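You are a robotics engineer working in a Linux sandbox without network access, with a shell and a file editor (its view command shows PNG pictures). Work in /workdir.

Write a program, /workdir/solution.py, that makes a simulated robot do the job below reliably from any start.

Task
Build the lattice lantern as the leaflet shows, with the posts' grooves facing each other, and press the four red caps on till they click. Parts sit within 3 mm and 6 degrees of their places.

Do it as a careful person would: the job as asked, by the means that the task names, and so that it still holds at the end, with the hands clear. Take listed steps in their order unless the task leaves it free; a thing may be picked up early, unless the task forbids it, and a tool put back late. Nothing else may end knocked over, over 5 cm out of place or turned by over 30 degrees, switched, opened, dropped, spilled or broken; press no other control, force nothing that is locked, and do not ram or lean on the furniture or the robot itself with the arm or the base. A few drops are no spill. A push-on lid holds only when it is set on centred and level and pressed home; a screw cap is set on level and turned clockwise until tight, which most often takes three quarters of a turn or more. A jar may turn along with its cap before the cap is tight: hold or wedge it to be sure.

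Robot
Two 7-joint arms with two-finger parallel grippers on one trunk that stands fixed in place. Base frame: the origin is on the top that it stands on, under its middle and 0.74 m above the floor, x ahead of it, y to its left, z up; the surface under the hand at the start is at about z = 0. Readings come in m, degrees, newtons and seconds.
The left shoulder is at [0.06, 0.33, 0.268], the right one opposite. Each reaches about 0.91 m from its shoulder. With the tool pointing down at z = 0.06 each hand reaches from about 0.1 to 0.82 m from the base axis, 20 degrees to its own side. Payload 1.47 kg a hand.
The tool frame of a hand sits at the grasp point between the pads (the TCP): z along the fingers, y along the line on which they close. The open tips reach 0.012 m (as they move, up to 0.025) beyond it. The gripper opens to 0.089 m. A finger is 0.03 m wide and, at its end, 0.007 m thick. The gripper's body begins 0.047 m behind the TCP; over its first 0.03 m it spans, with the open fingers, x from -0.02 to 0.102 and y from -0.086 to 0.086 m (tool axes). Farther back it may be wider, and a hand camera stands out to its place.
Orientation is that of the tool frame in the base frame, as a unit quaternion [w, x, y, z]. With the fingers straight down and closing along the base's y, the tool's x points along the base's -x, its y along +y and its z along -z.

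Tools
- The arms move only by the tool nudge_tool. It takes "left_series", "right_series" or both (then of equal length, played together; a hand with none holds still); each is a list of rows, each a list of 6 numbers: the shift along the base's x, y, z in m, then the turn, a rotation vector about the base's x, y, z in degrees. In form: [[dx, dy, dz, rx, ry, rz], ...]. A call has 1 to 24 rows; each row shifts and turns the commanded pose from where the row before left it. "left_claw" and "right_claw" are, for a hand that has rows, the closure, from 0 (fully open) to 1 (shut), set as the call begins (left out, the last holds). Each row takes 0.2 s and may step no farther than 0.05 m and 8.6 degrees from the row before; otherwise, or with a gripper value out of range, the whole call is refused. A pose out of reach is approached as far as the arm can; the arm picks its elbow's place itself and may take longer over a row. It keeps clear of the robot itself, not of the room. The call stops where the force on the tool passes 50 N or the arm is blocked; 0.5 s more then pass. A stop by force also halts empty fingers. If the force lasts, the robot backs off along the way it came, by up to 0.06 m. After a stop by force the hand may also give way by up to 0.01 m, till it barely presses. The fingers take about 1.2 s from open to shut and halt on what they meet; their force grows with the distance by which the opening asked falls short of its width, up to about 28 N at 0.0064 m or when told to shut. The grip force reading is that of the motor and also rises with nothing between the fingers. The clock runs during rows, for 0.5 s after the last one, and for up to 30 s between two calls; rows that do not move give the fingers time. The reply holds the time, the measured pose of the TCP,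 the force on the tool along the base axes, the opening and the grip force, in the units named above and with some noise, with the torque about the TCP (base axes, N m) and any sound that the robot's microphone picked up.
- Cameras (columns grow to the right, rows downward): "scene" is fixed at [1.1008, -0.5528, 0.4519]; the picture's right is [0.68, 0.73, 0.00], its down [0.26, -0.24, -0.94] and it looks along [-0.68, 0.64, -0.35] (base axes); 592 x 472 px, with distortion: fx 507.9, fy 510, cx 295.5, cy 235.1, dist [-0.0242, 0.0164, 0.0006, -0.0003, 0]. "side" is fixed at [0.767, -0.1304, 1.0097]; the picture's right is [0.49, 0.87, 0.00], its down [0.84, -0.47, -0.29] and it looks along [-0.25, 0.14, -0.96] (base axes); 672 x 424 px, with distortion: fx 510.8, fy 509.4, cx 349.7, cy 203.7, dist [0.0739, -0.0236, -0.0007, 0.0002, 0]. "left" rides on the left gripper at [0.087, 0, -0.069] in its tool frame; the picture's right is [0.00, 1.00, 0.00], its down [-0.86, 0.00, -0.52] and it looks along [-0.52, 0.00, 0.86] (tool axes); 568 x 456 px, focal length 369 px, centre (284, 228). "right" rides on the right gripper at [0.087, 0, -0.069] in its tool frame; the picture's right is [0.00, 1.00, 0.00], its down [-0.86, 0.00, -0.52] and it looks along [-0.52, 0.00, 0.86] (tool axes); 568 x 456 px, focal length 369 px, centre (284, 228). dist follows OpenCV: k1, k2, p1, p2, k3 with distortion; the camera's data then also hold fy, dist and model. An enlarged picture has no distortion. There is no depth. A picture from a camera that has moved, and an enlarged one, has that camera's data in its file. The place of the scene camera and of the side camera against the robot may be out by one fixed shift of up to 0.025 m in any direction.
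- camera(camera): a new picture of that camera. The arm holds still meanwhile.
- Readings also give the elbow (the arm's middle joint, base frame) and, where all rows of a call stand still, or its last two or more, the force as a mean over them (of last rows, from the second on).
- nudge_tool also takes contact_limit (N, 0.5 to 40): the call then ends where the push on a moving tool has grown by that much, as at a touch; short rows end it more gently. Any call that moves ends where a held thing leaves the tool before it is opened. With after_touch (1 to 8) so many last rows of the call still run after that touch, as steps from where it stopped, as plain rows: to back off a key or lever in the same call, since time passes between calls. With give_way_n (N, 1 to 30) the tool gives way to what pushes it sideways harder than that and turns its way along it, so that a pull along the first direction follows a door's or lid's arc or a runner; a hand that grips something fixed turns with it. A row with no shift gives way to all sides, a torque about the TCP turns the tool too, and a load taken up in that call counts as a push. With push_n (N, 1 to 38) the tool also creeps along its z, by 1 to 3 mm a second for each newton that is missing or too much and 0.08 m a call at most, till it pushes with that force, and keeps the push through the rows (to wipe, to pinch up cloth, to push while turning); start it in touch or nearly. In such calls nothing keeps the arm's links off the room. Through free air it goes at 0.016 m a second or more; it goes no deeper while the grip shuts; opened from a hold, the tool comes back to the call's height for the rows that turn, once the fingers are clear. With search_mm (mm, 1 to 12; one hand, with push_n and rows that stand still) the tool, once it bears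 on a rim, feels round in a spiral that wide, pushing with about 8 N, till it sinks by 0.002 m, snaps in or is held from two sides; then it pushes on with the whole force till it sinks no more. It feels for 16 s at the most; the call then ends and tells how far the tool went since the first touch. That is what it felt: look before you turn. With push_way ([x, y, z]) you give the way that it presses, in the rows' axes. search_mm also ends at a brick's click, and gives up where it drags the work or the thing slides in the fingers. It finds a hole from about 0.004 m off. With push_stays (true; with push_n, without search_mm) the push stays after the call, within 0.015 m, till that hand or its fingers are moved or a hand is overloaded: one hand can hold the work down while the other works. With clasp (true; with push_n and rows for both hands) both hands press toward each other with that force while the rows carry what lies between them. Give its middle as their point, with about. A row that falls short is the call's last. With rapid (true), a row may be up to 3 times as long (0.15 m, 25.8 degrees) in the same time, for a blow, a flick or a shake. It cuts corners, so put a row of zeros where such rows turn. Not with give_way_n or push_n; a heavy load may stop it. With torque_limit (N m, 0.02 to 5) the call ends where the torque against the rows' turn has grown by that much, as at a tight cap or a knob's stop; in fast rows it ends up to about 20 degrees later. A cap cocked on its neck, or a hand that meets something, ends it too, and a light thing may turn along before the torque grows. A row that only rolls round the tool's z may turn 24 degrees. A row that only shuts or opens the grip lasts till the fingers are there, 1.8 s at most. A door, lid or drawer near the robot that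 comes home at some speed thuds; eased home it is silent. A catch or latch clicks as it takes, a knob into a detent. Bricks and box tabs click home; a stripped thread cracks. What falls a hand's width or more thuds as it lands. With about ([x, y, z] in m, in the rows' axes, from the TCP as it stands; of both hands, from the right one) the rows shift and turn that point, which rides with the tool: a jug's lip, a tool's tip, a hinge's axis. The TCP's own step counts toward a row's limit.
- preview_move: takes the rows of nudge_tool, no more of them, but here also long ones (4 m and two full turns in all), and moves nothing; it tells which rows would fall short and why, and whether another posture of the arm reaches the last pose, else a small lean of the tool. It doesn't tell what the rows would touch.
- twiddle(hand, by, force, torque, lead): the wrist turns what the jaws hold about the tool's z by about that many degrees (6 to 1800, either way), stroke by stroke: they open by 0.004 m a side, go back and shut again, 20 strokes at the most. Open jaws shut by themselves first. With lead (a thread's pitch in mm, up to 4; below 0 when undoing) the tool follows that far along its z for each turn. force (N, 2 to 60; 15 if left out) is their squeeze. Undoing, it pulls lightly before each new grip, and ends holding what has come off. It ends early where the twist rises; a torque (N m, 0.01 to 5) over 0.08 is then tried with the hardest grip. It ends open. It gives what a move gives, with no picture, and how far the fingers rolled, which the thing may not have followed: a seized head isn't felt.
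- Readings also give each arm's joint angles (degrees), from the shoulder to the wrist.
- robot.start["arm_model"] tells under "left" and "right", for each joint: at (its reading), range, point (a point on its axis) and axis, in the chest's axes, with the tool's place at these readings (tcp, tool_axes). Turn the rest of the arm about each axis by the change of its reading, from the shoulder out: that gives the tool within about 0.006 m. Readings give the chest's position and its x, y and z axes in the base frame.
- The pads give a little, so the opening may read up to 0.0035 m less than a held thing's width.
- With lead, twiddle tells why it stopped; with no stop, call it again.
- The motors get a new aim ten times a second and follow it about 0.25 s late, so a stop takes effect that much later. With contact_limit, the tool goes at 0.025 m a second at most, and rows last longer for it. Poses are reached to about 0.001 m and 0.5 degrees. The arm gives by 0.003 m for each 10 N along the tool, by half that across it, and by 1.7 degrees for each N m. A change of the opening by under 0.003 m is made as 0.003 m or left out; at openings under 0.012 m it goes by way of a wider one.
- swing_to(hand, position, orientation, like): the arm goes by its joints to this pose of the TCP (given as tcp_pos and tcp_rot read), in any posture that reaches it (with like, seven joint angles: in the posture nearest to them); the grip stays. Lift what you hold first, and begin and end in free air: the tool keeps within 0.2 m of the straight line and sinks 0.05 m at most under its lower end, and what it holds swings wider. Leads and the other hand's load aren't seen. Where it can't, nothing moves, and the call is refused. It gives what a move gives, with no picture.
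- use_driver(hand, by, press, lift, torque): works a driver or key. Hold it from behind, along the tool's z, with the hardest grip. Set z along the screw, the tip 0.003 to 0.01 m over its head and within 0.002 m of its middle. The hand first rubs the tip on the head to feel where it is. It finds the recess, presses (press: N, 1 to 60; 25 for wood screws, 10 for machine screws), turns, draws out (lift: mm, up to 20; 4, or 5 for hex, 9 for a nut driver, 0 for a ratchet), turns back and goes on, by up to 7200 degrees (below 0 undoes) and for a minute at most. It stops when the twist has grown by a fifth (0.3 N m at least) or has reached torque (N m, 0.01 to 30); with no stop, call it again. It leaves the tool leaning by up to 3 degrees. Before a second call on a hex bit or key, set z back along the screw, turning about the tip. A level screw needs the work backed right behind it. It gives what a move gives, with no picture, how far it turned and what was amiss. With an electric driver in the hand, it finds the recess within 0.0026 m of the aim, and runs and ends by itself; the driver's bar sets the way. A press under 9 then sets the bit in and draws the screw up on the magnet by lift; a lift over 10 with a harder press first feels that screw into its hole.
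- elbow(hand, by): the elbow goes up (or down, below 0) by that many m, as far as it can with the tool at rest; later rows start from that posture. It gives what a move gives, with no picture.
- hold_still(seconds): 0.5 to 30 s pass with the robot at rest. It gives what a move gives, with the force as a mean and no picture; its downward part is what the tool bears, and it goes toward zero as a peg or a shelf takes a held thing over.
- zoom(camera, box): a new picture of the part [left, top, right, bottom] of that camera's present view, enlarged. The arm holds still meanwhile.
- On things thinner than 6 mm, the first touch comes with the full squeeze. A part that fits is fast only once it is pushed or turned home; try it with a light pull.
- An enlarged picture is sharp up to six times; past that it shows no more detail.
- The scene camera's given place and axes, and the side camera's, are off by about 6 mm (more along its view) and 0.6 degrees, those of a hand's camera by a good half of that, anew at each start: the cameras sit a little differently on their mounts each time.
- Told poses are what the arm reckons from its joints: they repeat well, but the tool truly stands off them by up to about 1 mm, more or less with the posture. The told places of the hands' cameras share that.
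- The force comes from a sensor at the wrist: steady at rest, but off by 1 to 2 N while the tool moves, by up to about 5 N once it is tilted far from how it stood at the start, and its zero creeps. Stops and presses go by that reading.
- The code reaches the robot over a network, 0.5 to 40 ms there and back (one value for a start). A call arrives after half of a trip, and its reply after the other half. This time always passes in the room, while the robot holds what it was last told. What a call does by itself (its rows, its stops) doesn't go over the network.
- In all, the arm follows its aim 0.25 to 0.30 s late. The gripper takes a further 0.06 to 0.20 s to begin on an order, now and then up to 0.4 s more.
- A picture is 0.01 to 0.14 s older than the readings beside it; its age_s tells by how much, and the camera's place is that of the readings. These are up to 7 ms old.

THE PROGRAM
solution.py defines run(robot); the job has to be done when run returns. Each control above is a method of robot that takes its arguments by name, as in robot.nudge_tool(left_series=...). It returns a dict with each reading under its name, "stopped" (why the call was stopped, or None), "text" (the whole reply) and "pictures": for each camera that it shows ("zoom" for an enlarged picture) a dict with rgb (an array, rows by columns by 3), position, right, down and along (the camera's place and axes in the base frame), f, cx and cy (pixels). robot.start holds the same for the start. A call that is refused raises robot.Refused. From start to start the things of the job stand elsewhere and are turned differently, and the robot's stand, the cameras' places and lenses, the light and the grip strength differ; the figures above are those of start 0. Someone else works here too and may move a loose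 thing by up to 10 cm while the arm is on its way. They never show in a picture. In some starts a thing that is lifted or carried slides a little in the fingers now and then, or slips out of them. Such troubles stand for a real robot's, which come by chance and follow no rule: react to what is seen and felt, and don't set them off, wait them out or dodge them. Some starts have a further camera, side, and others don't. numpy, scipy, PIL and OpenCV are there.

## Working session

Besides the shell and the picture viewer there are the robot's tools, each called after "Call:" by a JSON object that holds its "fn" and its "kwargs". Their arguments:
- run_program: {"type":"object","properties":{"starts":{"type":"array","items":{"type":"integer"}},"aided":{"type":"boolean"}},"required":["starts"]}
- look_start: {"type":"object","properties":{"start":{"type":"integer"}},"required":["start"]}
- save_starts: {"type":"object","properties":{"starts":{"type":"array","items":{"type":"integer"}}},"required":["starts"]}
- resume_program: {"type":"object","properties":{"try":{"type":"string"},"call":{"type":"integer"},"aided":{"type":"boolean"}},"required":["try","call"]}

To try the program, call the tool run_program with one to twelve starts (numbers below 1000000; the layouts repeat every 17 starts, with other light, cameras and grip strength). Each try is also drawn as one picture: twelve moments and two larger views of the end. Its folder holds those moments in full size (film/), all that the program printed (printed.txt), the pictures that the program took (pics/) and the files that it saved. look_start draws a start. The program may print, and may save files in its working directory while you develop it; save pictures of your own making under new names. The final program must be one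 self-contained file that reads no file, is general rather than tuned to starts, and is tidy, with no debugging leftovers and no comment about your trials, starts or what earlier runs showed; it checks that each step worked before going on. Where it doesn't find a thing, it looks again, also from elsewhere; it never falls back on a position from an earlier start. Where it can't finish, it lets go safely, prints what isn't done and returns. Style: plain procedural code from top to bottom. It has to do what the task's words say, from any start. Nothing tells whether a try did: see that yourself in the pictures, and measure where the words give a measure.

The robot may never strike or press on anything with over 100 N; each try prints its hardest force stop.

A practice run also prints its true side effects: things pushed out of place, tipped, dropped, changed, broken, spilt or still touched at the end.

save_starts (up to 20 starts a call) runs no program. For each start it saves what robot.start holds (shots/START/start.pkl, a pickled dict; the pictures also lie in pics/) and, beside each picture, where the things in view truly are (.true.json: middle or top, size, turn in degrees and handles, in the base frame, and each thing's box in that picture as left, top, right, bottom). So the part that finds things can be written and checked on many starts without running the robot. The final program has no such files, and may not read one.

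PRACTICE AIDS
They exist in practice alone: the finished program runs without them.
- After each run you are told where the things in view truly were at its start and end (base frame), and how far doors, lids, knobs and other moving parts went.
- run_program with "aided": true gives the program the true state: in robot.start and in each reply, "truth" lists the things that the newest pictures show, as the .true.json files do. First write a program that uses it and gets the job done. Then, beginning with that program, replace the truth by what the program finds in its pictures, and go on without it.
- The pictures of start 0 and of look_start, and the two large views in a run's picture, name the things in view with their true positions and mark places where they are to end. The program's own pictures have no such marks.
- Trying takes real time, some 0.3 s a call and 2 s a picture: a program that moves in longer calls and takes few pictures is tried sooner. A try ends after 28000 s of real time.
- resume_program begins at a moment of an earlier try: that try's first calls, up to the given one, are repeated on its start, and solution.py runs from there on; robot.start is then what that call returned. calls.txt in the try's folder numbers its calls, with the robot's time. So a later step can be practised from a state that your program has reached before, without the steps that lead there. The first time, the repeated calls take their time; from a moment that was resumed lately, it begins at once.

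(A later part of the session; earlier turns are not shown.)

```bash
cd /workdir && cat src/00_head.py src/35_detect.py
```

```text
"""Builds the lattice lantern of the leaflet with two arms and their hand cameras.

Each part is found by its colour, measured by fitting its edges to two close pictures, gripped, measured again in
the hand, felt into its seat and checked there. Poses are 4 x 4 matrices in the base frame; lengths are in metres
and angles in degrees unless said otherwise.
"""
from contextlib import contextmanager, suppress
from itertools import dropwhile, product, takewhile

import cv2
import numpy as np
from numpy.linalg import inv, norm
from scipy.ndimage import maximum_filter, uniform_filter
from scipy.optimize import least_squares, linear_sum_assignment
from scipy.spatial import ConvexHull, KDTree
from scipy.spatial.transform import Rotation

HANDS = ("left", "right")
ELBOW_BENT = 44           # joint 4 stays above this; with the arm straighter, the elbow wanders
FULL_OPENING = 0.0888
REST = np.array([-33, -33, 30, 80, 16, 105, -10])      # of the left arm; the right one is its mirror image
BACK = 0.09               # the hand looks at a part from this far behind its grip
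HOVER = 0.055             # a held part waits this far above its seat's mouth
SAG = 0.025               # a held part may have slid down this far in the fingers
RELEASE = 0.006           # the fingers open by at least this much to let go
RUN_UP = 0.005            # fingers that are to push a part come down this far behind it
DETOUR = 20               # what laying a part down on the way costs in a plan
STIFFNESS = 3300          # newtons for each metre that the arm gives
MAT_TOP = 0.012
MAT_HALF = np.array([0.165, 0.4])
TABLE = np.array([[-0.3, -0.47], [0.19, 0.46]])      # about the mat's middle: where a part is safe on the table
WALLS = (0.74, 0.65)      # from the mat's middle to the window behind it and to the wall on its left
SILL = (0.61, 0.24)       # from the mat's middle to the sill of that window, and the sill's height

COUNTS = dict(base=1, frame=1, post=4, panel=4, leaflet=1, roof=1, cup=1, rail=4, candle=1, cap=4)
ROUND = ("cup", "candle", "cap")
LEANING = (4, 4, 5, 20, 20, 12)     # how far off (mm, degrees) a part may be that leans on something
SURE, LIKELY = 0.5, 1.2             # the costs up to which a fit to the pictures is trusted, and believed

# How a part is shifted (x, y) and turned when it lands on its seat's rim, in units of the seat's play. Each is also
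# tried the opposite way. One row for each new measurement.
TRIALS = [[(0, 1, 0), (1, 0, 0)], [(0, 1, 1), (0, 1, -1), (0, 2, 0)], [(1, 1, 0), (1, -1, 0), (0, 0, 1)],
          [(2, 0, 0), (0, 2, 1), (0, 2, -1)]]

# The leaflet's steps. For each: the first seat in the base's frame (the others are quarter turns of it), how deep the
# seat is, how far the part may drop into it, the turn that leaves the part as it was, and what it is fitted to.
STEPS = dict(cup=dict(at=(0, 0, 0.026), depth=0.008, play=0.0012, drop=0.004, same=30, host="base"),
             candle=dict(at=(0, 0, 0.039), depth=0.011, play=0.0015, drop=0.008, same=30, host="cup"),
             post=dict(at=(-0.054, -0.054, 0.026), depth=0.019, play=0.0012, drop=0, same=360, host="base"),
             panel=dict(at=(0, -0.054, 0.026), depth=0.118, play=0.0007, drop=0.032, same=180, host="post"),
             rail=dict(at=(0, -0.054, 0.123), depth=0.021, play=0.0007, drop=0.012, same=180, host="post"),
             frame=dict(at=(0, 0, 0.144), depth=0.021, play=0.0015, drop=0, same=90, host="post"),
             cap=dict(at=(-0.054, -0.054, 0.154), depth=0.011, play=0.0012, drop=0.006, same=15, host="post"),
             roof=dict(at=(0, 0, 0.146), depth=0.008, play=0.002, drop=0, same=90, host="frame"))

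# Where parts are gripped, in mm: the axis that the fingers close along (r: any radius), the width there, the point
# between the pads, how far the tips reach past that point, how far to a side the pads may sit, and the grip's cost.
GRIPS = dict(cup=[("r", 50.8, (0, 0, 18), (12, 7), (0,), 0), ("r", 50.8, (0, 0, 14), (5,), (10, -10), 3)],
             candle=[("r", 38, (0, 0, 25), (10, 6), (0,), 0)],
             post=[(axis, 20, (0, 0, z), (14, 8, 0, -4), (0,), (92 - z) / 15) for z in (92, 59, 26) for axis in "xy"],
             panel=[("y", 6, (0, 0, 86), (24, 11), (0,), 0)],
             rail=[("y", 12.8, (x, 0, 12), (9, 6), (0,), abs(x) / 40) for x in (0, 24, -24)]
             + [("z", 20, (x, 0, 10), (4.4, 1), (0,), abs(x) / 40) for x in (0, 24, -24)],
             frame=[("y", 42, (0, 55, 5), (3.3,), (0,), 0)],
             cap=[("r", 20.4, (0, 0, 8), (8, 5), (0, 10, -10), 0)],
             roof=[("r", 20.8, (0, 0, 36), (9,), (0,), 0)])

STAR = np.r_[np.eye(3), -np.eye(3)]
TOLD_MOUNT = np.array([[0, -0.8559, -0.5171, 0.087], [1, 0, 0, 0], [0, -0.5171, 0.8559, -0.069], [0, 0, 0, 1]])

# Rods that cover the left arm, in mm: the link, the radius, and the ends from the shoulder with all joints at zero.
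ARM_RODS = [(0, 50, (0, -56, 0), (0, 10, 0)), (1, 48, (0, -68, 110), (0, 0, 110)), (1, 48, (0, 0, 150), (0, 0, 190)),
            (1, 29, (21, -97, -16), (21, -97, 124)), (1, 29, (-21, -97, -16), (-21, -97, 124)),
            (2, 48, (8, -10, 225), (25, -20, 260)), (2, 50, (53, -25, 293), (53, 65, 293)),
            (3, 50, (27, 65, 329), (-25, 65, 400)), (3, 50, (-25, 0, 385), (-25, 0, 480)),
            (4, 48, (-25, 20, 520), (-25, 50, 585)), (4, 48, (-25, 50, 635), (-25, -5, 635)),
            (5, 48, (-65, 0, 640), (-100, 0, 630)), (5, 48, (-100, 0, 665), (-100, 0, 685))]
BALLS = np.array([(link, radius / 1000, *place / 1000) for link, radius, start, end in ARM_RODS
                  for place in np.linspace(start, end, int(norm(np.subtract(end, start)) / radius) + 2)])

# Colours as log(red / green), log(blue / green) and log brightness, less the mat's: in light, in shade, tolerance.
COLOURS = dict(mat=((0.0, 0.0, 0.3), (0.02, 0.0, -0.8), 0.06),
               white=((0.17, 0.01, 1.0), (0.135, -0.04, -0.2), 0.045),
               maple=((0.18, -0.05, 1.0), (0.225, -0.165, -0.1), 0.058),
               oak=((0.285, -0.23, 0.6), (0.33, -0.33, -0.6), 0.06),
               walnut=((0.28, -0.04, -0.1), (0.44, -0.19, -1.3), 0.08),
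               cherry=((0.51, -0.25, 0.3), (0.59, -0.36, -0.9), 0.09),
               lattice=((0.16, 0.0, 0.6), (0.47, -0.19, -0.2), 0.06),
               red=((0.7, -0.02, 0.1), (1.15, -0.14, -1.2), 0.17))

ARMS = {}                 # hand -> kinematic model, camera mount and what it holds
TONES = {}                # camera -> the mat's colour as it sees it
SHAPES = {}               # kind of part -> geometry
PARTS = []                # what has been found: kind, pose and, once it is built in, its seat
ROOM = {}                 # the mat, the racks and the height maps that motions are checked against
NOW = {}                  # the robot and its newest readings


# ---------------------------------------------------------------- finding parts by colour

def tones(image, pale=None):
    """Colours as COLOURS gives them. Channels that are burnt out are filled in as they would be for a pale colour."""
    logs = np.log(cv2.GaussianBlur(image, (0, 0), 0.9) + 4)
    if pale is not None:
        tint = np.float32([pale[0], 0, pale[1]])
        logs = np.where(image > 247, (logs - tint).max(axis=2, keepdims=True) + tint, logs)
    return logs @ np.float32([[1, 0, 1 / 3], [-1, -1, 1 / 3], [0, 1, 1 / 3]])


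def greenish(tone):
    return (tone[..., 0] < -0.1) & (np.abs(tone[..., 1]) < 0.12) & (tone[..., 2] > 3.6)


def mat_tone(images):
    """The mat's colour in a camera's pictures; other colours are judged against it."""
    tone = np.concatenate([tones(np.float32(image))[::4, ::4].reshape(-1, 3) for image in images])
    return np.median(tone[greenish(tone)], axis=0)


def likeness(view, colour):
    """For each pixel, from 0 to 1, how much it looks like this colour. A cherry lattice's paper counts as cherry."""
    if colour not in view:
        light, shade, tolerance = COLOURS[colour]
        scale = np.float32([1, 1, 0.07]) / tolerance
        lit = TONES[view["camera"]] + np.float32(light)
        off = (tones(view["image"], lit if light[2] > 0.5 else None) - lit) * scale
        way = np.float32(np.subtract(shade, light)) * scale
        off -= np.clip(off @ way / (way @ way), 0, 1)[..., None] * way
        view[colour] = 1 / (1 + np.einsum("ijk,ijk->ij", off, off) ** 3)
        if colour == "white":
            view[colour][(view["image"].min(axis=2) > 215) & (np.ptp(view["image"], axis=2) < 25)] = 1
        if colour == "cherry":
            framed = cv2.morphologyEx(view[colour], cv2.MORPH_CLOSE, np.ones((int(0.07 * view["f"]) * 2 + 1,) * 2))
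            view[colour] = np.maximum(view[colour], framed * likeness(view, "lattice"))
    return view[colour]


def ground(points, margin=0.0):
    """The height of the mat, grown by margin, or of the table under points."""
    local = (points[..., :2] - ROOM["mat"][:2, 3]) @ ROOM["mat"][:2, :2]
    return MAT_TOP * (np.abs(local) < MAT_HALF + margin).all(axis=-1)


def grid(centre, half, cell):
    """Points on the table, in rows along x, that cover a rectangle about a pose."""
    x, y = np.meshgrid(np.arange(-half[0], half[0], cell), np.arange(-half[1], half[1], cell), indexing="ij")
    return carry(centre, np.stack([x, y, 0 * x], axis=2)) * [1, 1, 0]


def find_mat(views, near, doubt, yaws):
    """The mat's pose (its y along the long side), looked for within doubt of a pose and at these turns from it."""
    cell = doubt / 30
    size = tuple(np.rint(2 * MAT_HALF[::-1] / cell).astype(int))
    greens = [np.float32(greenish(tones(view["image"]))) * view["clear"] for view in views]
    best = (0, None)
    for yaw in yaws:
        points = grid(near @ turn("z", yaw), MAT_HALF + doubt, cell) + [0, 0, MAT_TOP]
        seen = np.max([sample(green, project(view, points)[0]) for view, green in zip(views, greens)], axis=0)
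        score = cv2.blur(seen, size, borderType=cv2.BORDER_CONSTANT)
        score -= 0.5 * cv2.blur(seen, (size[0] + 4, size[1] + 4), borderType=cv2.BORDER_CONSTANT)
        if score.max() > best[0]:
            middle = points[score > score.max() - 1e-4].mean(axis=0)
            best = (score.max(), shift(*middle[:2]) @ turn("z", heading(near) + yaw))
    return best[1] if best[0] > 0.08 else None


def outside(kind, points):
    """About how far points (in the part's frame) lie outside the part; below 0 inside it."""
    return np.min([(points @ planes[:, :3].T + planes[:, 3]).max(axis=-1) for planes in SHAPES[kind]["hulls"]], axis=0)


def resting(kind, tilt):
    """The part turned by tilt and set down with its middle over the origin."""
    middle, low = carry(tilt, SHAPES[kind]["middle"]), carry(tilt, SHAPES[kind]["corners"])[:, 2].min()
    return shift(-middle[0], -middle[1], -low) @ tilt


def probes(kind, up):
    """Points just inside a part, and points just beside it when its direction up is upright."""
    form, rng = SHAPES[kind], np.random.default_rng(0)
    points = rng.choice(form["skin"], 3000) + rng.normal(size=(3000, 3)) * max(0.004, form["radius"] / 30)
    shaded = hidden(10 * up, points, form, np.eye(4), 0.003) | hidden(-10 * up, points, form, np.eye(4), 0.003)
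    return form.get("inner", points[outside(kind, points) < -0.0012][:48]), form.get("beside", points[~shaded][:48])


def occupancy(views, colour, points, free):
    """From 0 to 1, how far the views that see these points agree that the colour is there."""
    total, count, least = np.zeros((3,) + points.shape[:-1], np.float32)
    for view, clear in zip(views, free):
        pixels = project(view, points)[0]
        match, clear = sample(likeness(view, colour), pixels), sample(clear, pixels)
        total, count, least = total + match * clear, count + clear, np.maximum(least, (1 - match) * clear)
    return np.where(count > 0.5, (total / np.maximum(count, 0.5) + 1 - least) / 2, 0.25).astype(np.float32)


def silhouette(view, items):
    mask = np.zeros(view["clear"].shape, np.uint8)
    for kind, pose in items:
        for body in SHAPES[kind]["bodies"]:
            pixels, depth = project(view, carry(pose, body.reshape(-1, 3)))
            if depth.min() > 0.01:
                cv2.fillConvexPoly(mask, cv2.convexHull(np.rint(pixels).astype(np.int32)), 1)
    return mask


def openings(views, kind, others, height=0.0):
    """For each view, the pixels left free by the fingers, panels, parts of this one's colour and higher parts."""
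    others = [(k, pose) for k, pose in others if SHAPES[k]["colour"] in ("cherry", SHAPES[kind]["colour"])
              or (k != "leaflet" and carry(pose, SHAPES[k]["middle"])[2] > max(0.055, height + 0.02))]
    return [view["clear"] * (1 - cv2.dilate(silhouette(view, others + view["held"]), np.ones((3, 3), np.uint8)))
            for view in views]


def colour_score(views, kind, pose, free):
    """How much of the part's colour the views show within its outline, less half of that just around it."""
    sums = np.zeros((2, 3))
    for view, clear in zip(views, free):
        inner = silhouette(view, [(kind, pose)])
        beside = cv2.dilate(inner, np.ones((11, 11), np.uint8)) - cv2.dilate(inner, np.ones((5, 5), np.uint8))
        match = likeness(view, SHAPES[kind]["colour"]) * clear
        for row, mask in zip(sums, (inner, beside)):
            row += cv2.mean(match, mask)[0] * mask.sum(), np.vdot(mask, clear), mask.sum()
    return np.dot(sums[:, 0] / (np.maximum(sums[:, 1], 0.3 * sums[:, 2]) + 20), [1, -0.5])


def candidates(views, kind, free, centre, half, most):
    """Rough poses of a part at rest within a rectangle: the best for each way that it can lie, and how odd that is."""
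    cell = max(0.002, SHAPES[kind]["radius"] / 35)
    points = grid(centre, np.add(half, SHAPES[kind]["radius"]), cell)
    points[..., 2] = ground(points, 0.006)
    rows, columns = points.shape[:2]
    pad = int(SHAPES[kind]["radius"] / cell) + 10
    layers, found = {}, []
    for tilt, yaws, oddness in SHAPES[kind]["rests"]:
        rest = resting(kind, tilt)
        inner, beside = probes(kind, rest[2, :3])
        weights = np.r_[np.full(len(inner), 1 / len(inner)), np.full(len(beside), -0.7 / len(beside))]
        yaws = np.arange(0, yaws, np.clip(0.25 / SHAPES[kind]["radius"], 4, 15))
        scores = np.zeros((len(yaws), rows, columns), np.float32)
        for score, yaw in zip(scores, yaws):
            for weight, (x, y, z) in zip(weights, carry(turn("z", yaw) @ rest, np.r_[inner, beside])):
                level, i, j = round(z / 0.008), round(x / cell) + pad, round(y / cell) + pad
                if level not in layers:
                    raised = points + [0, 0, level * 0.008]
                    layers[level] = np.pad(occupancy(views, SHAPES[kind]["colour"], raised, free), pad)
                score += np.float32(weight) * layers[level][i:i + rows, j:j + columns]
        best = scores.max(axis=0)
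        peaks = np.argwhere((best > 0.3) & (best >= cv2.dilate(best, np.ones((11, 11), np.uint8))))
        for i, j in sorted(peaks, key=lambda peak: -best[tuple(peak)])[:most]:
            yaw = heading(centre) + yaws[scores[:, i, j].argmax()]
            flips = (0, 180) if abs(rest[2, 2]) < 0.1 and kind in ROUND + ("post",) else (0,)
            found += [(shift(*points[i, j]) @ turn("z", yaw + flip) @ rest, oddness) for flip in flips]
    return found


def spots_of(views, kind, free, centre, half, most):
    """The places within a box where most of the part's colour is gathered."""
    cell = max(0.004, SHAPES[kind]["radius"] / 12)
    heights = centre[2, 3] + np.arange(-half[2], half[2], cell)
    points = grid(centre, half, cell)[:, :, None] + heights[:, None] * [0, 0, 1]
    filled = np.float32(occupancy(views, SHAPES[kind]["colour"], points, free) > 0.6)
    size = int(1.4 * SHAPES[kind]["radius"] / cell) + 1
    inner, outer = (uniform_filter(filled, (side, side, 3), mode="constant") for side in (size, 2 * size))
    peaks = (inner - outer > 0.02) & (inner - outer >= maximum_filter(inner - outer, size))
    return points[peaks][np.argsort((outer - inner)[peaks])[:most]]


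def tumbled(views, kind, others, centre, half, most):
    """Rough poses of a part that may lie at any slant, and on other things, within a box."""
    form, rng, found, low = SHAPES[kind], np.random.default_rng(0), [], centre[2, 3] - half[2]
    high = [(k, pose) for k, pose in others if carry(pose, SHAPES[k]["middle"])[2] > low - 0.04]
    free = openings(views, kind, high, low)
    for spot, (tilt, _, _) in product(spots_of(views, kind, free, centre, half, most), form["rests"]):
        inner, beside = probes(kind, tilt[2, :3])
        points = carry(tilt, np.r_[inner, beside] - form["middle"])
        weights = np.r_[np.full(len(inner), 1 / len(inner)), np.full(len(beside), -0.5 / len(beside))]
        places, turns = np.tile(spot, (480, 1)), Rotation.from_rotvec(np.outer(np.arange(480) * np.pi / 240, [0, 0, 1]))
        for scale in 0.72 ** np.arange(10):
            places = places + rng.normal(size=(480, 3)) * scale * form["radius"] / 4
            turns = Rotation.from_rotvec(rng.normal(size=(480, 3)) * scale * 0.4) * turns
            score = occupancy(views, form["colour"], places[:, None] + points @ turns.inv().as_matrix(), free) @ weights
            best = np.tile(np.argsort(-score)[:12], 40)
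            places, turns = places[best], turns[best]
        found += [twist(np.r_[places[0], turns[0].as_rotvec()]) @ turn("z", flip) @ tilt @ shift(*-form["middle"])
                  for flip in (0, 180)[:1 + (kind in ROUND + ("post",))]]
    return found


def overlap(a, b):
    """The share of item a that lies inside item b, or close to it if they have the same colour."""
    margin = 0.0025 if SHAPES[a[0]]["colour"] == SHAPES[b[0]]["colour"] else -0.001
    return np.mean(outside(b[0], carry(inv(b[1]) @ a[1], SHAPES[a[0]]["skin"][::5])) < margin)


def borne_out(views, kind, pose, others):
    """How well the views show the edges of a shape at this pose: above 0 if they are there."""
    evidence = gather_evidence(views, [(kind, pose)], others, pose, 4)
    if evidence is None:
        return 0
    _, strength, offset, _, pixel = evidence
    strength = (strength * (np.abs(offset) < np.maximum(0.0005 / pixel, 1)[:, None])).max(axis=1)
    return (strength - 0.3).sum() / (len(strength) + 15)


def turn_post(views, pose, others):
    """The post's pose, turned so that its pin, its tenon and its two grooves lie where the views show their edges."""
    ends = [fit(views, [("post", end)], others, (0.5, 0.5, 0.5, 0.3, 0.3, 0.3))[0] @ end
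            for end in (pose, pose @ shift(z=0.118) @ turn("x", 180))]
    same, flipped = (borne_out(views, "ends", end, others) for end in ends)
    pose = ends[1] if flipped > max(same + 0.08, 0.03) else pose
    grooves = np.array([borne_out(views, "groove", pose @ turn("z", 90 * side), others) for side in range(4)])
    dbg("   ends", round(same * 100), round(flipped * 100), "grooves", (grooves * 100).round())  #DBG
    return pose @ turn("z", 90 * np.argmax(grooves + np.roll(grooves, -1)))


def hole_seen(views, pose):
    """How well the views that face a cup's foot show the dark hole in it: from -0.2 (not at all) to 0.4."""
    points, scores = carry(pose, np.r_[disc(0.0025)[::8], disc(0.01)[::4]] @ np.eye(2, 3)), []
    for view in views:
        pixels = project(view, points)[0]
        if unit(pose[:3, 3] - view["pose"][:3, 3]) @ pose[:3, 2] > 0.4 and sample(view["clear"], pixels).min() > 0.99:
            light = np.log(sample(view["image"], pixels).sum(axis=1) + 10)
            scores.append(np.clip(light[4:].min() - light[:4].mean(), 0, 0.6) - 0.2)
    return np.mean(scores or [0])


def turn_cup(views, pose, others):
    """The cup's pose, turned over if the views show the hole in its foot at the other end."""
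    tilts = [np.eye(4)] + [turn("z", yaw) @ turn("x", 25) for yaw in range(0, 360, 60)]
    poses = [pose] + [pose @ shift(z=0.021) @ tilt @ shift(z=0.012) @ turn("x", 180) for tilt in tilts]
    fits = scored_fits(views, "cup", others, [(start, SHAPES["cup"]["doubt"], 0) for start in poses])
    best = min(fits, key=lambda entry: entry["cost"] - hole_seen(views, entry["pose"]))["pose"]
    dbg("   hole", [(round(float(f["cost"]), 2), round(float(hole_seen(views, f["pose"])), 2), int(f["pose"][:3, 2] @ pose[:3, 2] < 0)) for f in fits])  #DBG
    return best if best[:3, 2] @ pose[:3, 2] < 0 else pose


def turn_right(views, kind, pose, others):
    """The pose of a part, turned as its finer marks show where its outline leaves that in doubt."""
    if kind == "post":
        return turn_post(views, pose, others)
    return turn_cup(views, pose, others) if kind == "cup" else pose


def cost_of(choice):
    return choice["cost"]


def sunk(kind, pose):
    """How deep a part at this pose would reach into the mat or the table."""
    corners = carry(pose, SHAPES[kind]["corners"])
    return (ground(corners, -0.01) - corners[:, 2]).max()


def scored(views, kind, others, fitted):
    """Gives each fit a cost, by its edges' support, the colour that the others leave to it and how deep it is sunk.

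    The best comes first.
    """
    heights = [carry(entry["pose"], SHAPES[kind]["middle"])[2] for entry in fitted]
    free = openings(views, kind, others, min(heights, default=0))
    costs = [2 + entry["handicap"] - entry["support"] - colour_score(views, kind, entry["pose"], free)
             + np.clip(40 * (sunk(kind, entry["pose"]) - 0.003), 0, 0.2) for entry in fitted]
    return sorted((dict(entry, cost=cost) for entry, cost in zip(fitted, costs)), key=cost_of)


def scored_fits(views, kind, others, tries, pivot=None):
    """Fits a part from each (pose, spread, handicap). Returns the fits, the best first."""
    fitted = []
    for pose, spread, handicap in tries:
        motion, support, _ = fit(views, [(kind, pose)], others, spread, pivot)
        fitted.append(dict(pose=motion @ pose, support=support, handicap=handicap))
    return scored(views, kind, others, fitted)


def possible(kind, pose, others):
    """Whether a part can lie so: neither sunk into the table nor inside another thing."""
    supports = (kind + " rack", STEPS.get(kind, {}).get("host"))
    return (sunk(kind, pose) < 0.015
            and all(overlap((kind, pose), item) < 0.2 for item in others if item[0] not in supports))


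def distinct(views, kind, count, others, fitted, limit):
    """Up to count parts (kind, pose) from the fits below this cost. Each is judged by what the earlier ones leave."""
    found = []
    fitted = [entry for entry in sorted(fitted, key=cost_of)
              if entry["cost"] < limit + 0.2 and possible(kind, entry["pose"], others)]
    while fitted and fitted[0]["cost"] < limit and len(found) < count:
        found.append((kind, fitted[0]["pose"]))
        fitted = [entry for entry in fitted if possible(kind, entry["pose"], found[-1:])]
        if fitted and fitted[0]["cost"] > SURE / 2 and len(found) < count:
            fitted = scored(views, kind, others + found, fitted)
    return found


def find(views, kind, count, others, centre, half, guesses=(), boxes=()):
    """The poses of up to count parts of this kind that the views show within a rectangle, besides the others.

    If too few of them stand or lie plainly, they are also looked for at a slant, within each box (centre, half).
    """
    starts = [*guesses, *candidates(views, kind, openings(views, kind, others), centre, half, 2 * count + 2)]
    fitted = scored_fits(views, kind, others, [(pose, SHAPES[kind]["doubt"], oddness) for pose, oddness in starts])
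    if kind in STEPS:
        fitted += scored_fits(views, kind, others, [(entry["pose"], LEANING, entry["handicap"] + 0.1)
                                                    for entry in fitted[:2 * count + 1] if 0.4 < entry["cost"] < 1.5])
    for box in boxes:
        sure = distinct(views, kind, count, others, fitted, SURE)
        if len(sure) < count:
            for pose in tumbled(views, kind, others + sure, *box, count - len(sure) + 3):
                fitted += scored_fits(views, kind, others, [(pose, SHAPES[kind]["doubt"], 0.1), (pose, LEANING, 0.1)])
    dbg('   scores', kind, [(round(2 - float(f["cost"]), 2), round(f["handicap"], 2)) for f in sorted(fitted, key=cost_of)[:count + 3]])  #DBG
    poses = [turn_right(views, kind, pose, others) for _, pose in distinct(views, kind, count, others, fitted, LIKELY)]
    return [shift(z=max(sunk(kind, pose), 0)) @ pose for pose in poses]
```

```bash
cd /workdir && cat src/55_look.py && sed -n 215,268p src/60_plan.py
```

```text
# ---------------------------------------------------------------- looking

def to_view(picture):
    pose = shift(*picture["position"])
    pose[:3, :3] = Rotation.from_matrix(np.transpose([picture["right"], picture["down"], picture["along"]])).as_matrix()
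    return dict(pose=pose, f=picture["f"], centre=np.array([picture["cx"], picture["cy"]]) - 0.5,
                image=np.float32(picture["rgb"]), clear=np.ones(picture["rgb"].shape[:2], np.float32), held=[])


def blank_out(view, corners):
    pixels = np.clip(project(view, corners)[0], -3e4, 3e4)
    cv2.fillConvexPoly(view["clear"], cv2.convexHull(pixels.astype(np.int32)), 0)


def mount_view(view, margin=0.002):
    """Places a hand camera's view by the present mount, and masks the fingers out."""
    view["pose"] = view["tool"] @ ARMS[view["camera"]]["mount"]
    view["clear"] = np.pad(np.ones(np.subtract(view["image"].shape[:2], 4), np.float32), 2)
    for corners in box_corners(hand_boxes(view["width"])[:8] + [[-margin], [margin]]):
        blank_out(view, carry(view["tool"], corners))
    return view


def zoom(camera, lens, points):
    """A picture enlarged to these points, by a camera that stands and sees as lens says."""
    size = np.array(lens["image"].shape[1::-1])
    pixels = np.clip(project(lens, points)[0], 0, size)
    half = np.clip((np.ptp(pixels, axis=0) / size).max() / 2 + 0.04, 0.09, 0.5) * size
    middle = np.clip((pixels.min(axis=0) + pixels.max(axis=0)) / 2, half, size - half)
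    box = np.rint([*(middle - half), *(middle + half)]).astype(int).tolist()
    return call("zoom", camera=camera, box=box)["pictures"]["zoom"]


def snap(hand, points=None):
    """A picture from a hand's camera, enlarged to these points if any are given."""
    nudge(hand, [[0] * 6])
    arm = ARMS[hand]
    if points is None:
        picture = call("camera", camera=hand)["pictures"][hand]
    else:
        picture = zoom(hand, dict(arm["lens"], pose=tool(hand) @ arm["mount"]), points)
    view = to_view(picture)
    pose = view["pose"] @ inv(TOLD_MOUNT)
    pose[:3, 3] = tool(hand)[:3, 3]
    view.update(camera=hand, tool=pose, width=NOW[hand + "_width"])
    if arm["held"]:
        view["held"] = [(arm["held"]["kind"], pose @ arm["hold"])]
    view["call"] = NOW["calls"]  #DBG
    return mount_view(view, 0.002 if arm["calibrated"] else 0.006)


def snap_scene(points):
    """A picture from the fixed camera, enlarged to these points, with the grippers masked out."""
    lens = ROOM["scene"]
    view = to_view(zoom("scene", dict(lens, pose=lens["error"] @ lens["pose"]), points))
    view.update(camera="scene", pose=lens["error"] @ view["pose"])
    for hand in HANDS:
        for corners in carry(tool(hand), box_corners(hand_boxes(NOW[hand + "_width"]))):
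            blank_out(view, corners)
    view["call"] = NOW["calls"]  #DBG
    view["hands"] = [(tool(h), NOW[h + "_width"]) for h in HANDS]  #DBG
    return view


def place_scene_camera():
    """Finds how far the fixed camera stands off its told place, from the things that it sees."""
    items = [(kind, pose) for kind, pose in standing() if kind in STEPS or kind == "base"]
    view = snap_scene(carry(ROOM["mat"], square(*(MAT_HALF + 0.1)) @ np.eye(2, 3)))
    for wide, angle in ((14, 0.5), (4, 0.5), (2, 0.2)):
        motion, support, _ = fit([view], items, [], (wide, wide, wide, angle, angle, angle))
        view["pose"], ROOM["scene"]["error"] = inv(motion) @ view["pose"], inv(motion) @ ROOM["scene"]["error"]
    ROOM["scene"]["placed"] = support > 0.5
    dbg("scene camera", mmdeg(ROOM["scene"]["error"]), support)  #DBG


def aimed(hand, point, distance, yaw, pitch):
    """The tool pose from which the camera looks at a point from this distance."""
    pose = pointing(yaw, pitch)
    return shift(*(point - carry(pose @ ARMS[hand]["mount"], [0, 0, distance]))) @ pose


def go_to(choices, drawbacks):
    """Takes an open hand to the best of these (hand, pose) that can be reached. Returns that hand, or None."""
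    costs = np.array(drawbacks, float)
    for number, (hand, pose) in enumerate(choices):
        map_room(hand, parked=True)
        costs[number] += 3 * bool(ARMS[hand]["held"])
        costs[number] += (postures(hand, pose)[0][0] + 2 * norm(pose[:2, 3] - ARMS[hand]["point"][0, :2])
                          if hand_room(hand, pose) > 0.015 else np.inf)
    for number in np.argsort(costs)[:np.isfinite(costs).sum()]:
        hand, pose = choices[number]
        with suppress(Setback):
            take_turn(hand)
            if not ARMS[hand]["held"]:
                open_to(hand, FULL_OPENING)
            travel(hand, pose)
            return hand
    return None


def snap_from(choices, drawbacks):
    """A picture from the best of these (hand, pose), in a list that is empty if none can be reached."""
    hand = go_to(choices, drawbacks)
    return [snap(hand)] if hand else []


def survey(variant=0):
    """Pictures of the whole work area from above. Other variants look from other places."""
    views = []
    yaw = heading(ROOM["mat"]) + 180 + (0, 50, -50)[variant % 3]
    for across, along, pitch in ((-0.25, 0.13, -5), (0.06, 0.13, 31), (0.05, 0.37, 31), (-0.07, 0.3, 25),
                                 (-0.25, -0.1, -5), (0.06, -0.1, 31), (0.05, -0.35, 31), (-0.07, -0.28, 25)):
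        point = carry(ROOM["mat"], [across, along + (0, 0.09, -0.09)[variant % 3], 0])
        views += snap_from([(hand, aimed(hand, point, 0.56 if pitch < 0 else 0.46, yaw, pitch - less))
                            for hand in HANDS for less in (0, 12)], [0, 1, 0, 1])
    return views


def calibrate(hand, part):
    """Finds where the hand's camera truly sits, from pictures of a part taken all round it."""
    arm, kind, pose = ARMS[hand], part["kind"], part["pose"]
    middle = carry(pose, SHAPES[kind]["middle"])
    outward = np.degrees(np.arctan2(*(middle - arm["point"][0])[1::-1]))
    views, pivot = [], shift(*middle)
    for yaw, pitch in ((180, 19), (180, -12), (235, 12), (305, 12), (125, 12), (55, 12)):
        views += snap_from([(hand, aimed(hand, middle, distance, outward + yaw, pitch + tilt))
                            for distance, tilt in ((0.29, 0), (0.35, 0), (0.32, -12), (0.32, 12))], [0, 0.3, 0.6, 0.6])

    def misfit(x):
        mount, moved = arm["mount"] @ twist(x[:6]), pose @ twist(x[6:])
        return np.concatenate([x[:6] / np.repeat([0.006, 0.012], 3)] + [
            weight @ untwist(inv(pivot) @ view["pose"] @ inv(view["tool"] @ mount) @ moved @ inv(found) @ pivot)
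            for view, found, weight in sightings])

    for margin, doubt in ((0.006, (6, 6, 6, 1, 1, 1.5)), (0.002, (1.5, 1.5, 1.5, 0.4, 0.4, 0.4))):
        sightings = []
        for view in views:
            motion, support, information = fit([mount_view(view, margin)], [(kind, pose)], standing(part), doubt, pivot)
            scatter = 0.1 * inv(information) + np.diag(np.repeat([0.00015, 0.0005], 3) ** 2)
            if support > 0.5:
                sightings.append((view, motion @ pose, np.linalg.cholesky(inv(scatter)).T))
        if len(sightings) < 4:
            return
        result = least_squares(misfit, np.zeros(12), x_scale=1e-3, loss="soft_l1")
        arm["mount"], pose = arm["mount"] @ twist(result.x[:6]), pose @ twist(result.x[6:])
    arm["calibrated"] = np.std(result.fun) < 2.5
    dbg("calibrated", hand, len(sightings), len(views), np.std(result.fun), mmdeg(inv(TOLD_MOUNT) @ arm["mount"]), "part", mmdeg(pose))  #DBG


def take_stock(views, kinds, wanted=None):
    """Replaces what is known of the loose parts of these kinds by what the views show.

    Parts of the wanted kind may lie anyhow. Others that they may hide are still kept clear of where they were.
    """
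    kept = [part for part in PARTS if part["kind"] not in kinds or "seat" in part
            or any(part is arm["held"] for arm in ARMS.values())]
    before = standing(*kept)
    PARTS[:] = kept
    for kind in kinds:
        missing = COUNTS[kind] - sum(part["kind"] == kind for part in PARTS)
        if not missing:
            continue
        area = (ROOM["mat"] @ shift(-0.25), (0.1, 0.15)) if kind == "leaflet" else (ROOM["mat"], MAT_HALF + 0.12)
        doubted = [pose for name, pose in ROOM["doubted"] if name == kind]
        guesses, boxes = [(pose, 0) for name, pose in before if name == kind], []
        if kind == wanted:
            guesses += [(goals[0], 0) for goals in free_seats(kind).values()]
            boxes = [(ROOM["mat"] @ shift(z=0.05), (*area[1], 0.05)),
                     (loose("base")[0]["pose"] @ shift(z=0.14), (0.1, 0.1, 0.06))]
        poses = find(views, kind, missing + len(doubted), standing(), *area, guesses, boxes)
        poses = ([pose for pose in poses if all(apart(kind, pose, p)[0] > 0.012 for p in doubted)] or poses)[:missing]
        if wanted not in (None, kind):
            unseen = [old for old, _ in guesses if all(apart(kind, old, pose)[0] > 0.02 for pose in poses)]
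            poses = (poses + unseen)[:missing]
        PARTS.extend(dict(kind=kind, pose=pose) for pose in poses)
        for pose in poses if kind + " rack" in SHAPES and ARMS["left"]["calibrated"] and len(built()) < 2 else []:
            rack = shift(*pose[:2, 3], MAT_TOP) @ turn("z", heading(ROOM["mat"]))
            if pose[2, 2] > 0.9 and all(gap(rack, known["pose"])[0] > 0.01 for known in loose(kind + " rack")):
                PARTS.append(dict(kind=kind + " rack", pose=rack))
        dbg("stock", kind, len(poses), "of", missing, *[mmdeg(p) for p in poses])  #DBG


def first_survey():
    """Finds the mat and the large things on it, looking again from elsewhere if need be. Returns the views."""
    views = []
    for variant in range(3):
        views += survey(variant)
        mat = find_mat(views, ROOM["mat"], 0.3, np.arange(-90, 90, 3)) if variant else ROOM["mat"]
        mat = None if mat is None else find_mat(views, mat, 0.06, np.arange(-5, 5.1, 0.5))
        if mat is not None:
            ROOM["mat"] = mat
            for camera, lens in (("scene", ROOM["scene"]), *((hand, ARMS[hand]["lens"]) for hand in HANDS)):
                images = [view["image"] for view in views if view["camera"] == camera]
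                TONES[camera] = mat_tone(images + [lens["image"]])
            take_stock(views, ("base", "frame", "post", "panel", "leaflet"))
            if loose("base") and (loose("leaflet") or variant == 2):
                return views
    raise Lost("the lantern's base is not seen")


def get_ready(robot):
    """Lifts the hands, calibrates their cameras and finds the parts."""
    NOW.update(robot.start, robot=robot, clicks=0)
    make_shapes()
    make_grips()
    for hand in HANDS:
        ARMS[hand] = dict(read_arm(robot.start, hand), lens=to_view(robot.start["pictures"][hand]), mount=TOLD_MOUNT,
                          calibrated=False, held=None, shunned=[])
    ahead, views = shift(0.45), [to_view(picture) for picture in robot.start["pictures"].values()]
    mat = find_mat(views, ahead, 0.4, np.arange(-90, 90, 3))
    ROOM.update({"mat": ahead if mat is None else mat, "unknown up to": 0.27, "doubted": [], "fumbled": [],
                 "scene": dict(to_view(robot.start["pictures"]["scene"]), error=np.eye(4), placed=False)})
    for hand in HANDS:
        slide(hand, shift(z=max(0.38 - tool(hand)[2, 3], 0)) @ tool(hand))
    for hand in HANDS:
        park(hand)
    views = first_survey()
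    ROOM["unknown up to"] = 0.07
    for hand in HANDS[::-1]:
        shoulder = ARMS[hand]["point"][0]
        for board in sorted(loose("base") + loose("frame"), key=lambda part: norm(part["pose"][:3, 3] - shoulder)):
            if not ARMS[hand]["calibrated"]:
                calibrate(hand, board)
    views = [mount_view(view) for view in views]
    NOW["dbg survey"] = [_slim(v) for v in views]  #DBG
    ROOM["mat"] = find_mat(views, ROOM["mat"], 0.03, np.arange(-1, 1.1, 0.25))
    take_stock(views, tuple(COUNTS))
    ROOM["unknown up to"] = 0
    place_scene_camera()


    pairs = zip(*linear_sum_assignment([[way["cost"] for way in row] for row in table]))
    ways = [dict(table[row][column], cost=table[row][column]["cost"] + 10 * aside[column]) for row, column in pairs]
    return min((way for way in ways if "part" in way), key=cost_of, default=None), stuck


def free_places(kind, rests):
    """Poses in which a part rests on the mat, clear of all else: five lists with all its turns, the best first."""
    spots = grid(ROOM["mat"], MAT_HALF, 0.02).reshape(-1, 3) + [0, 0, MAT_TOP]
    things, skin = KDTree(ROOM["cloud"][ROOM["cloud"][:, 2] < 0.1, :2]), SHAPES[kind]["skin"]
    reach = np.max([norm(spots - ARMS[hand]["point"][0], axis=1) for hand in HANDS], axis=0)
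    places = [[] for _ in range(5)]
    for rest, yaw in product(rests, range(0, 360, 45)):
        pose = turn("z", heading(ROOM["mat"]) + yaw) @ resting(kind, rest)
        outline = spots[:, None] + carry(pose, skin[::len(skin) // 120 + 1])
        room = things.query(outline[..., :2], distance_upper_bound=0.06)[0].min(axis=1).clip(0, 0.06)
        cost = np.where((room > 0.01) & ground(outline, -0.012).all(axis=1), reach - 3 * room, np.inf)
        for some in places:
            if cost.min() < np.inf:
                spot = spots[cost.argmin()]
                some.append(shift(*spot) @ pose)
                cost[norm(spots - spot, axis=1) < 0.1] = np.inf
    return places


def stopover(hand):
    """How to lay the held part down: so that it can be taken to a seat, else where it was taken, else as it hangs."""
    arm, known = ARMS[hand], {}
    part, kind = arm["held"], arm["held"]["kind"]
    same = 30 if kind in ROUND else 90 if kind == "post" else 360
    rolls = np.array([turn("z", roll) for roll in range(0, 360, same)])
    rests = [tilt for tilt, _, _ in SHAPES[kind]["rests"][kind in ("post", "panel"):]]
    rests += [turn("x", -90)] * (kind == "rail")

    def setting(pose, extra=0):
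        map_room(hand, parked=True)
        way = placing(hand, arm["hold"], arm["width"], pose @ rolls, 0.025, 0.008)
        return [dict(way, cost=way["cost"] + extra)] if way else []

    ways = setting(part["pose"], DETOUR + 5 * fumbles(part))
    for places in free_places(kind, rests):
        for way in [way for pose in places for way in setting(pose)]:
            onward = transfers(kind, part, squared(kind, way["goal"]), known)
            ways.append(dict(way, cost=way["cost"] + min(map(cost_of, onward.values()))))
        if any(way["cost"] < 6 for way in ways):
            break
    if not ways:
        ways = [way for places in free_places(kind, [pointing(0) @ arm["hold"]])
                for pose in places for way in setting(pose)]
    if not ways:
        raise Setback("there is no free spot")
    return min(ways, key=cost_of)


def drag_paths(part):
```

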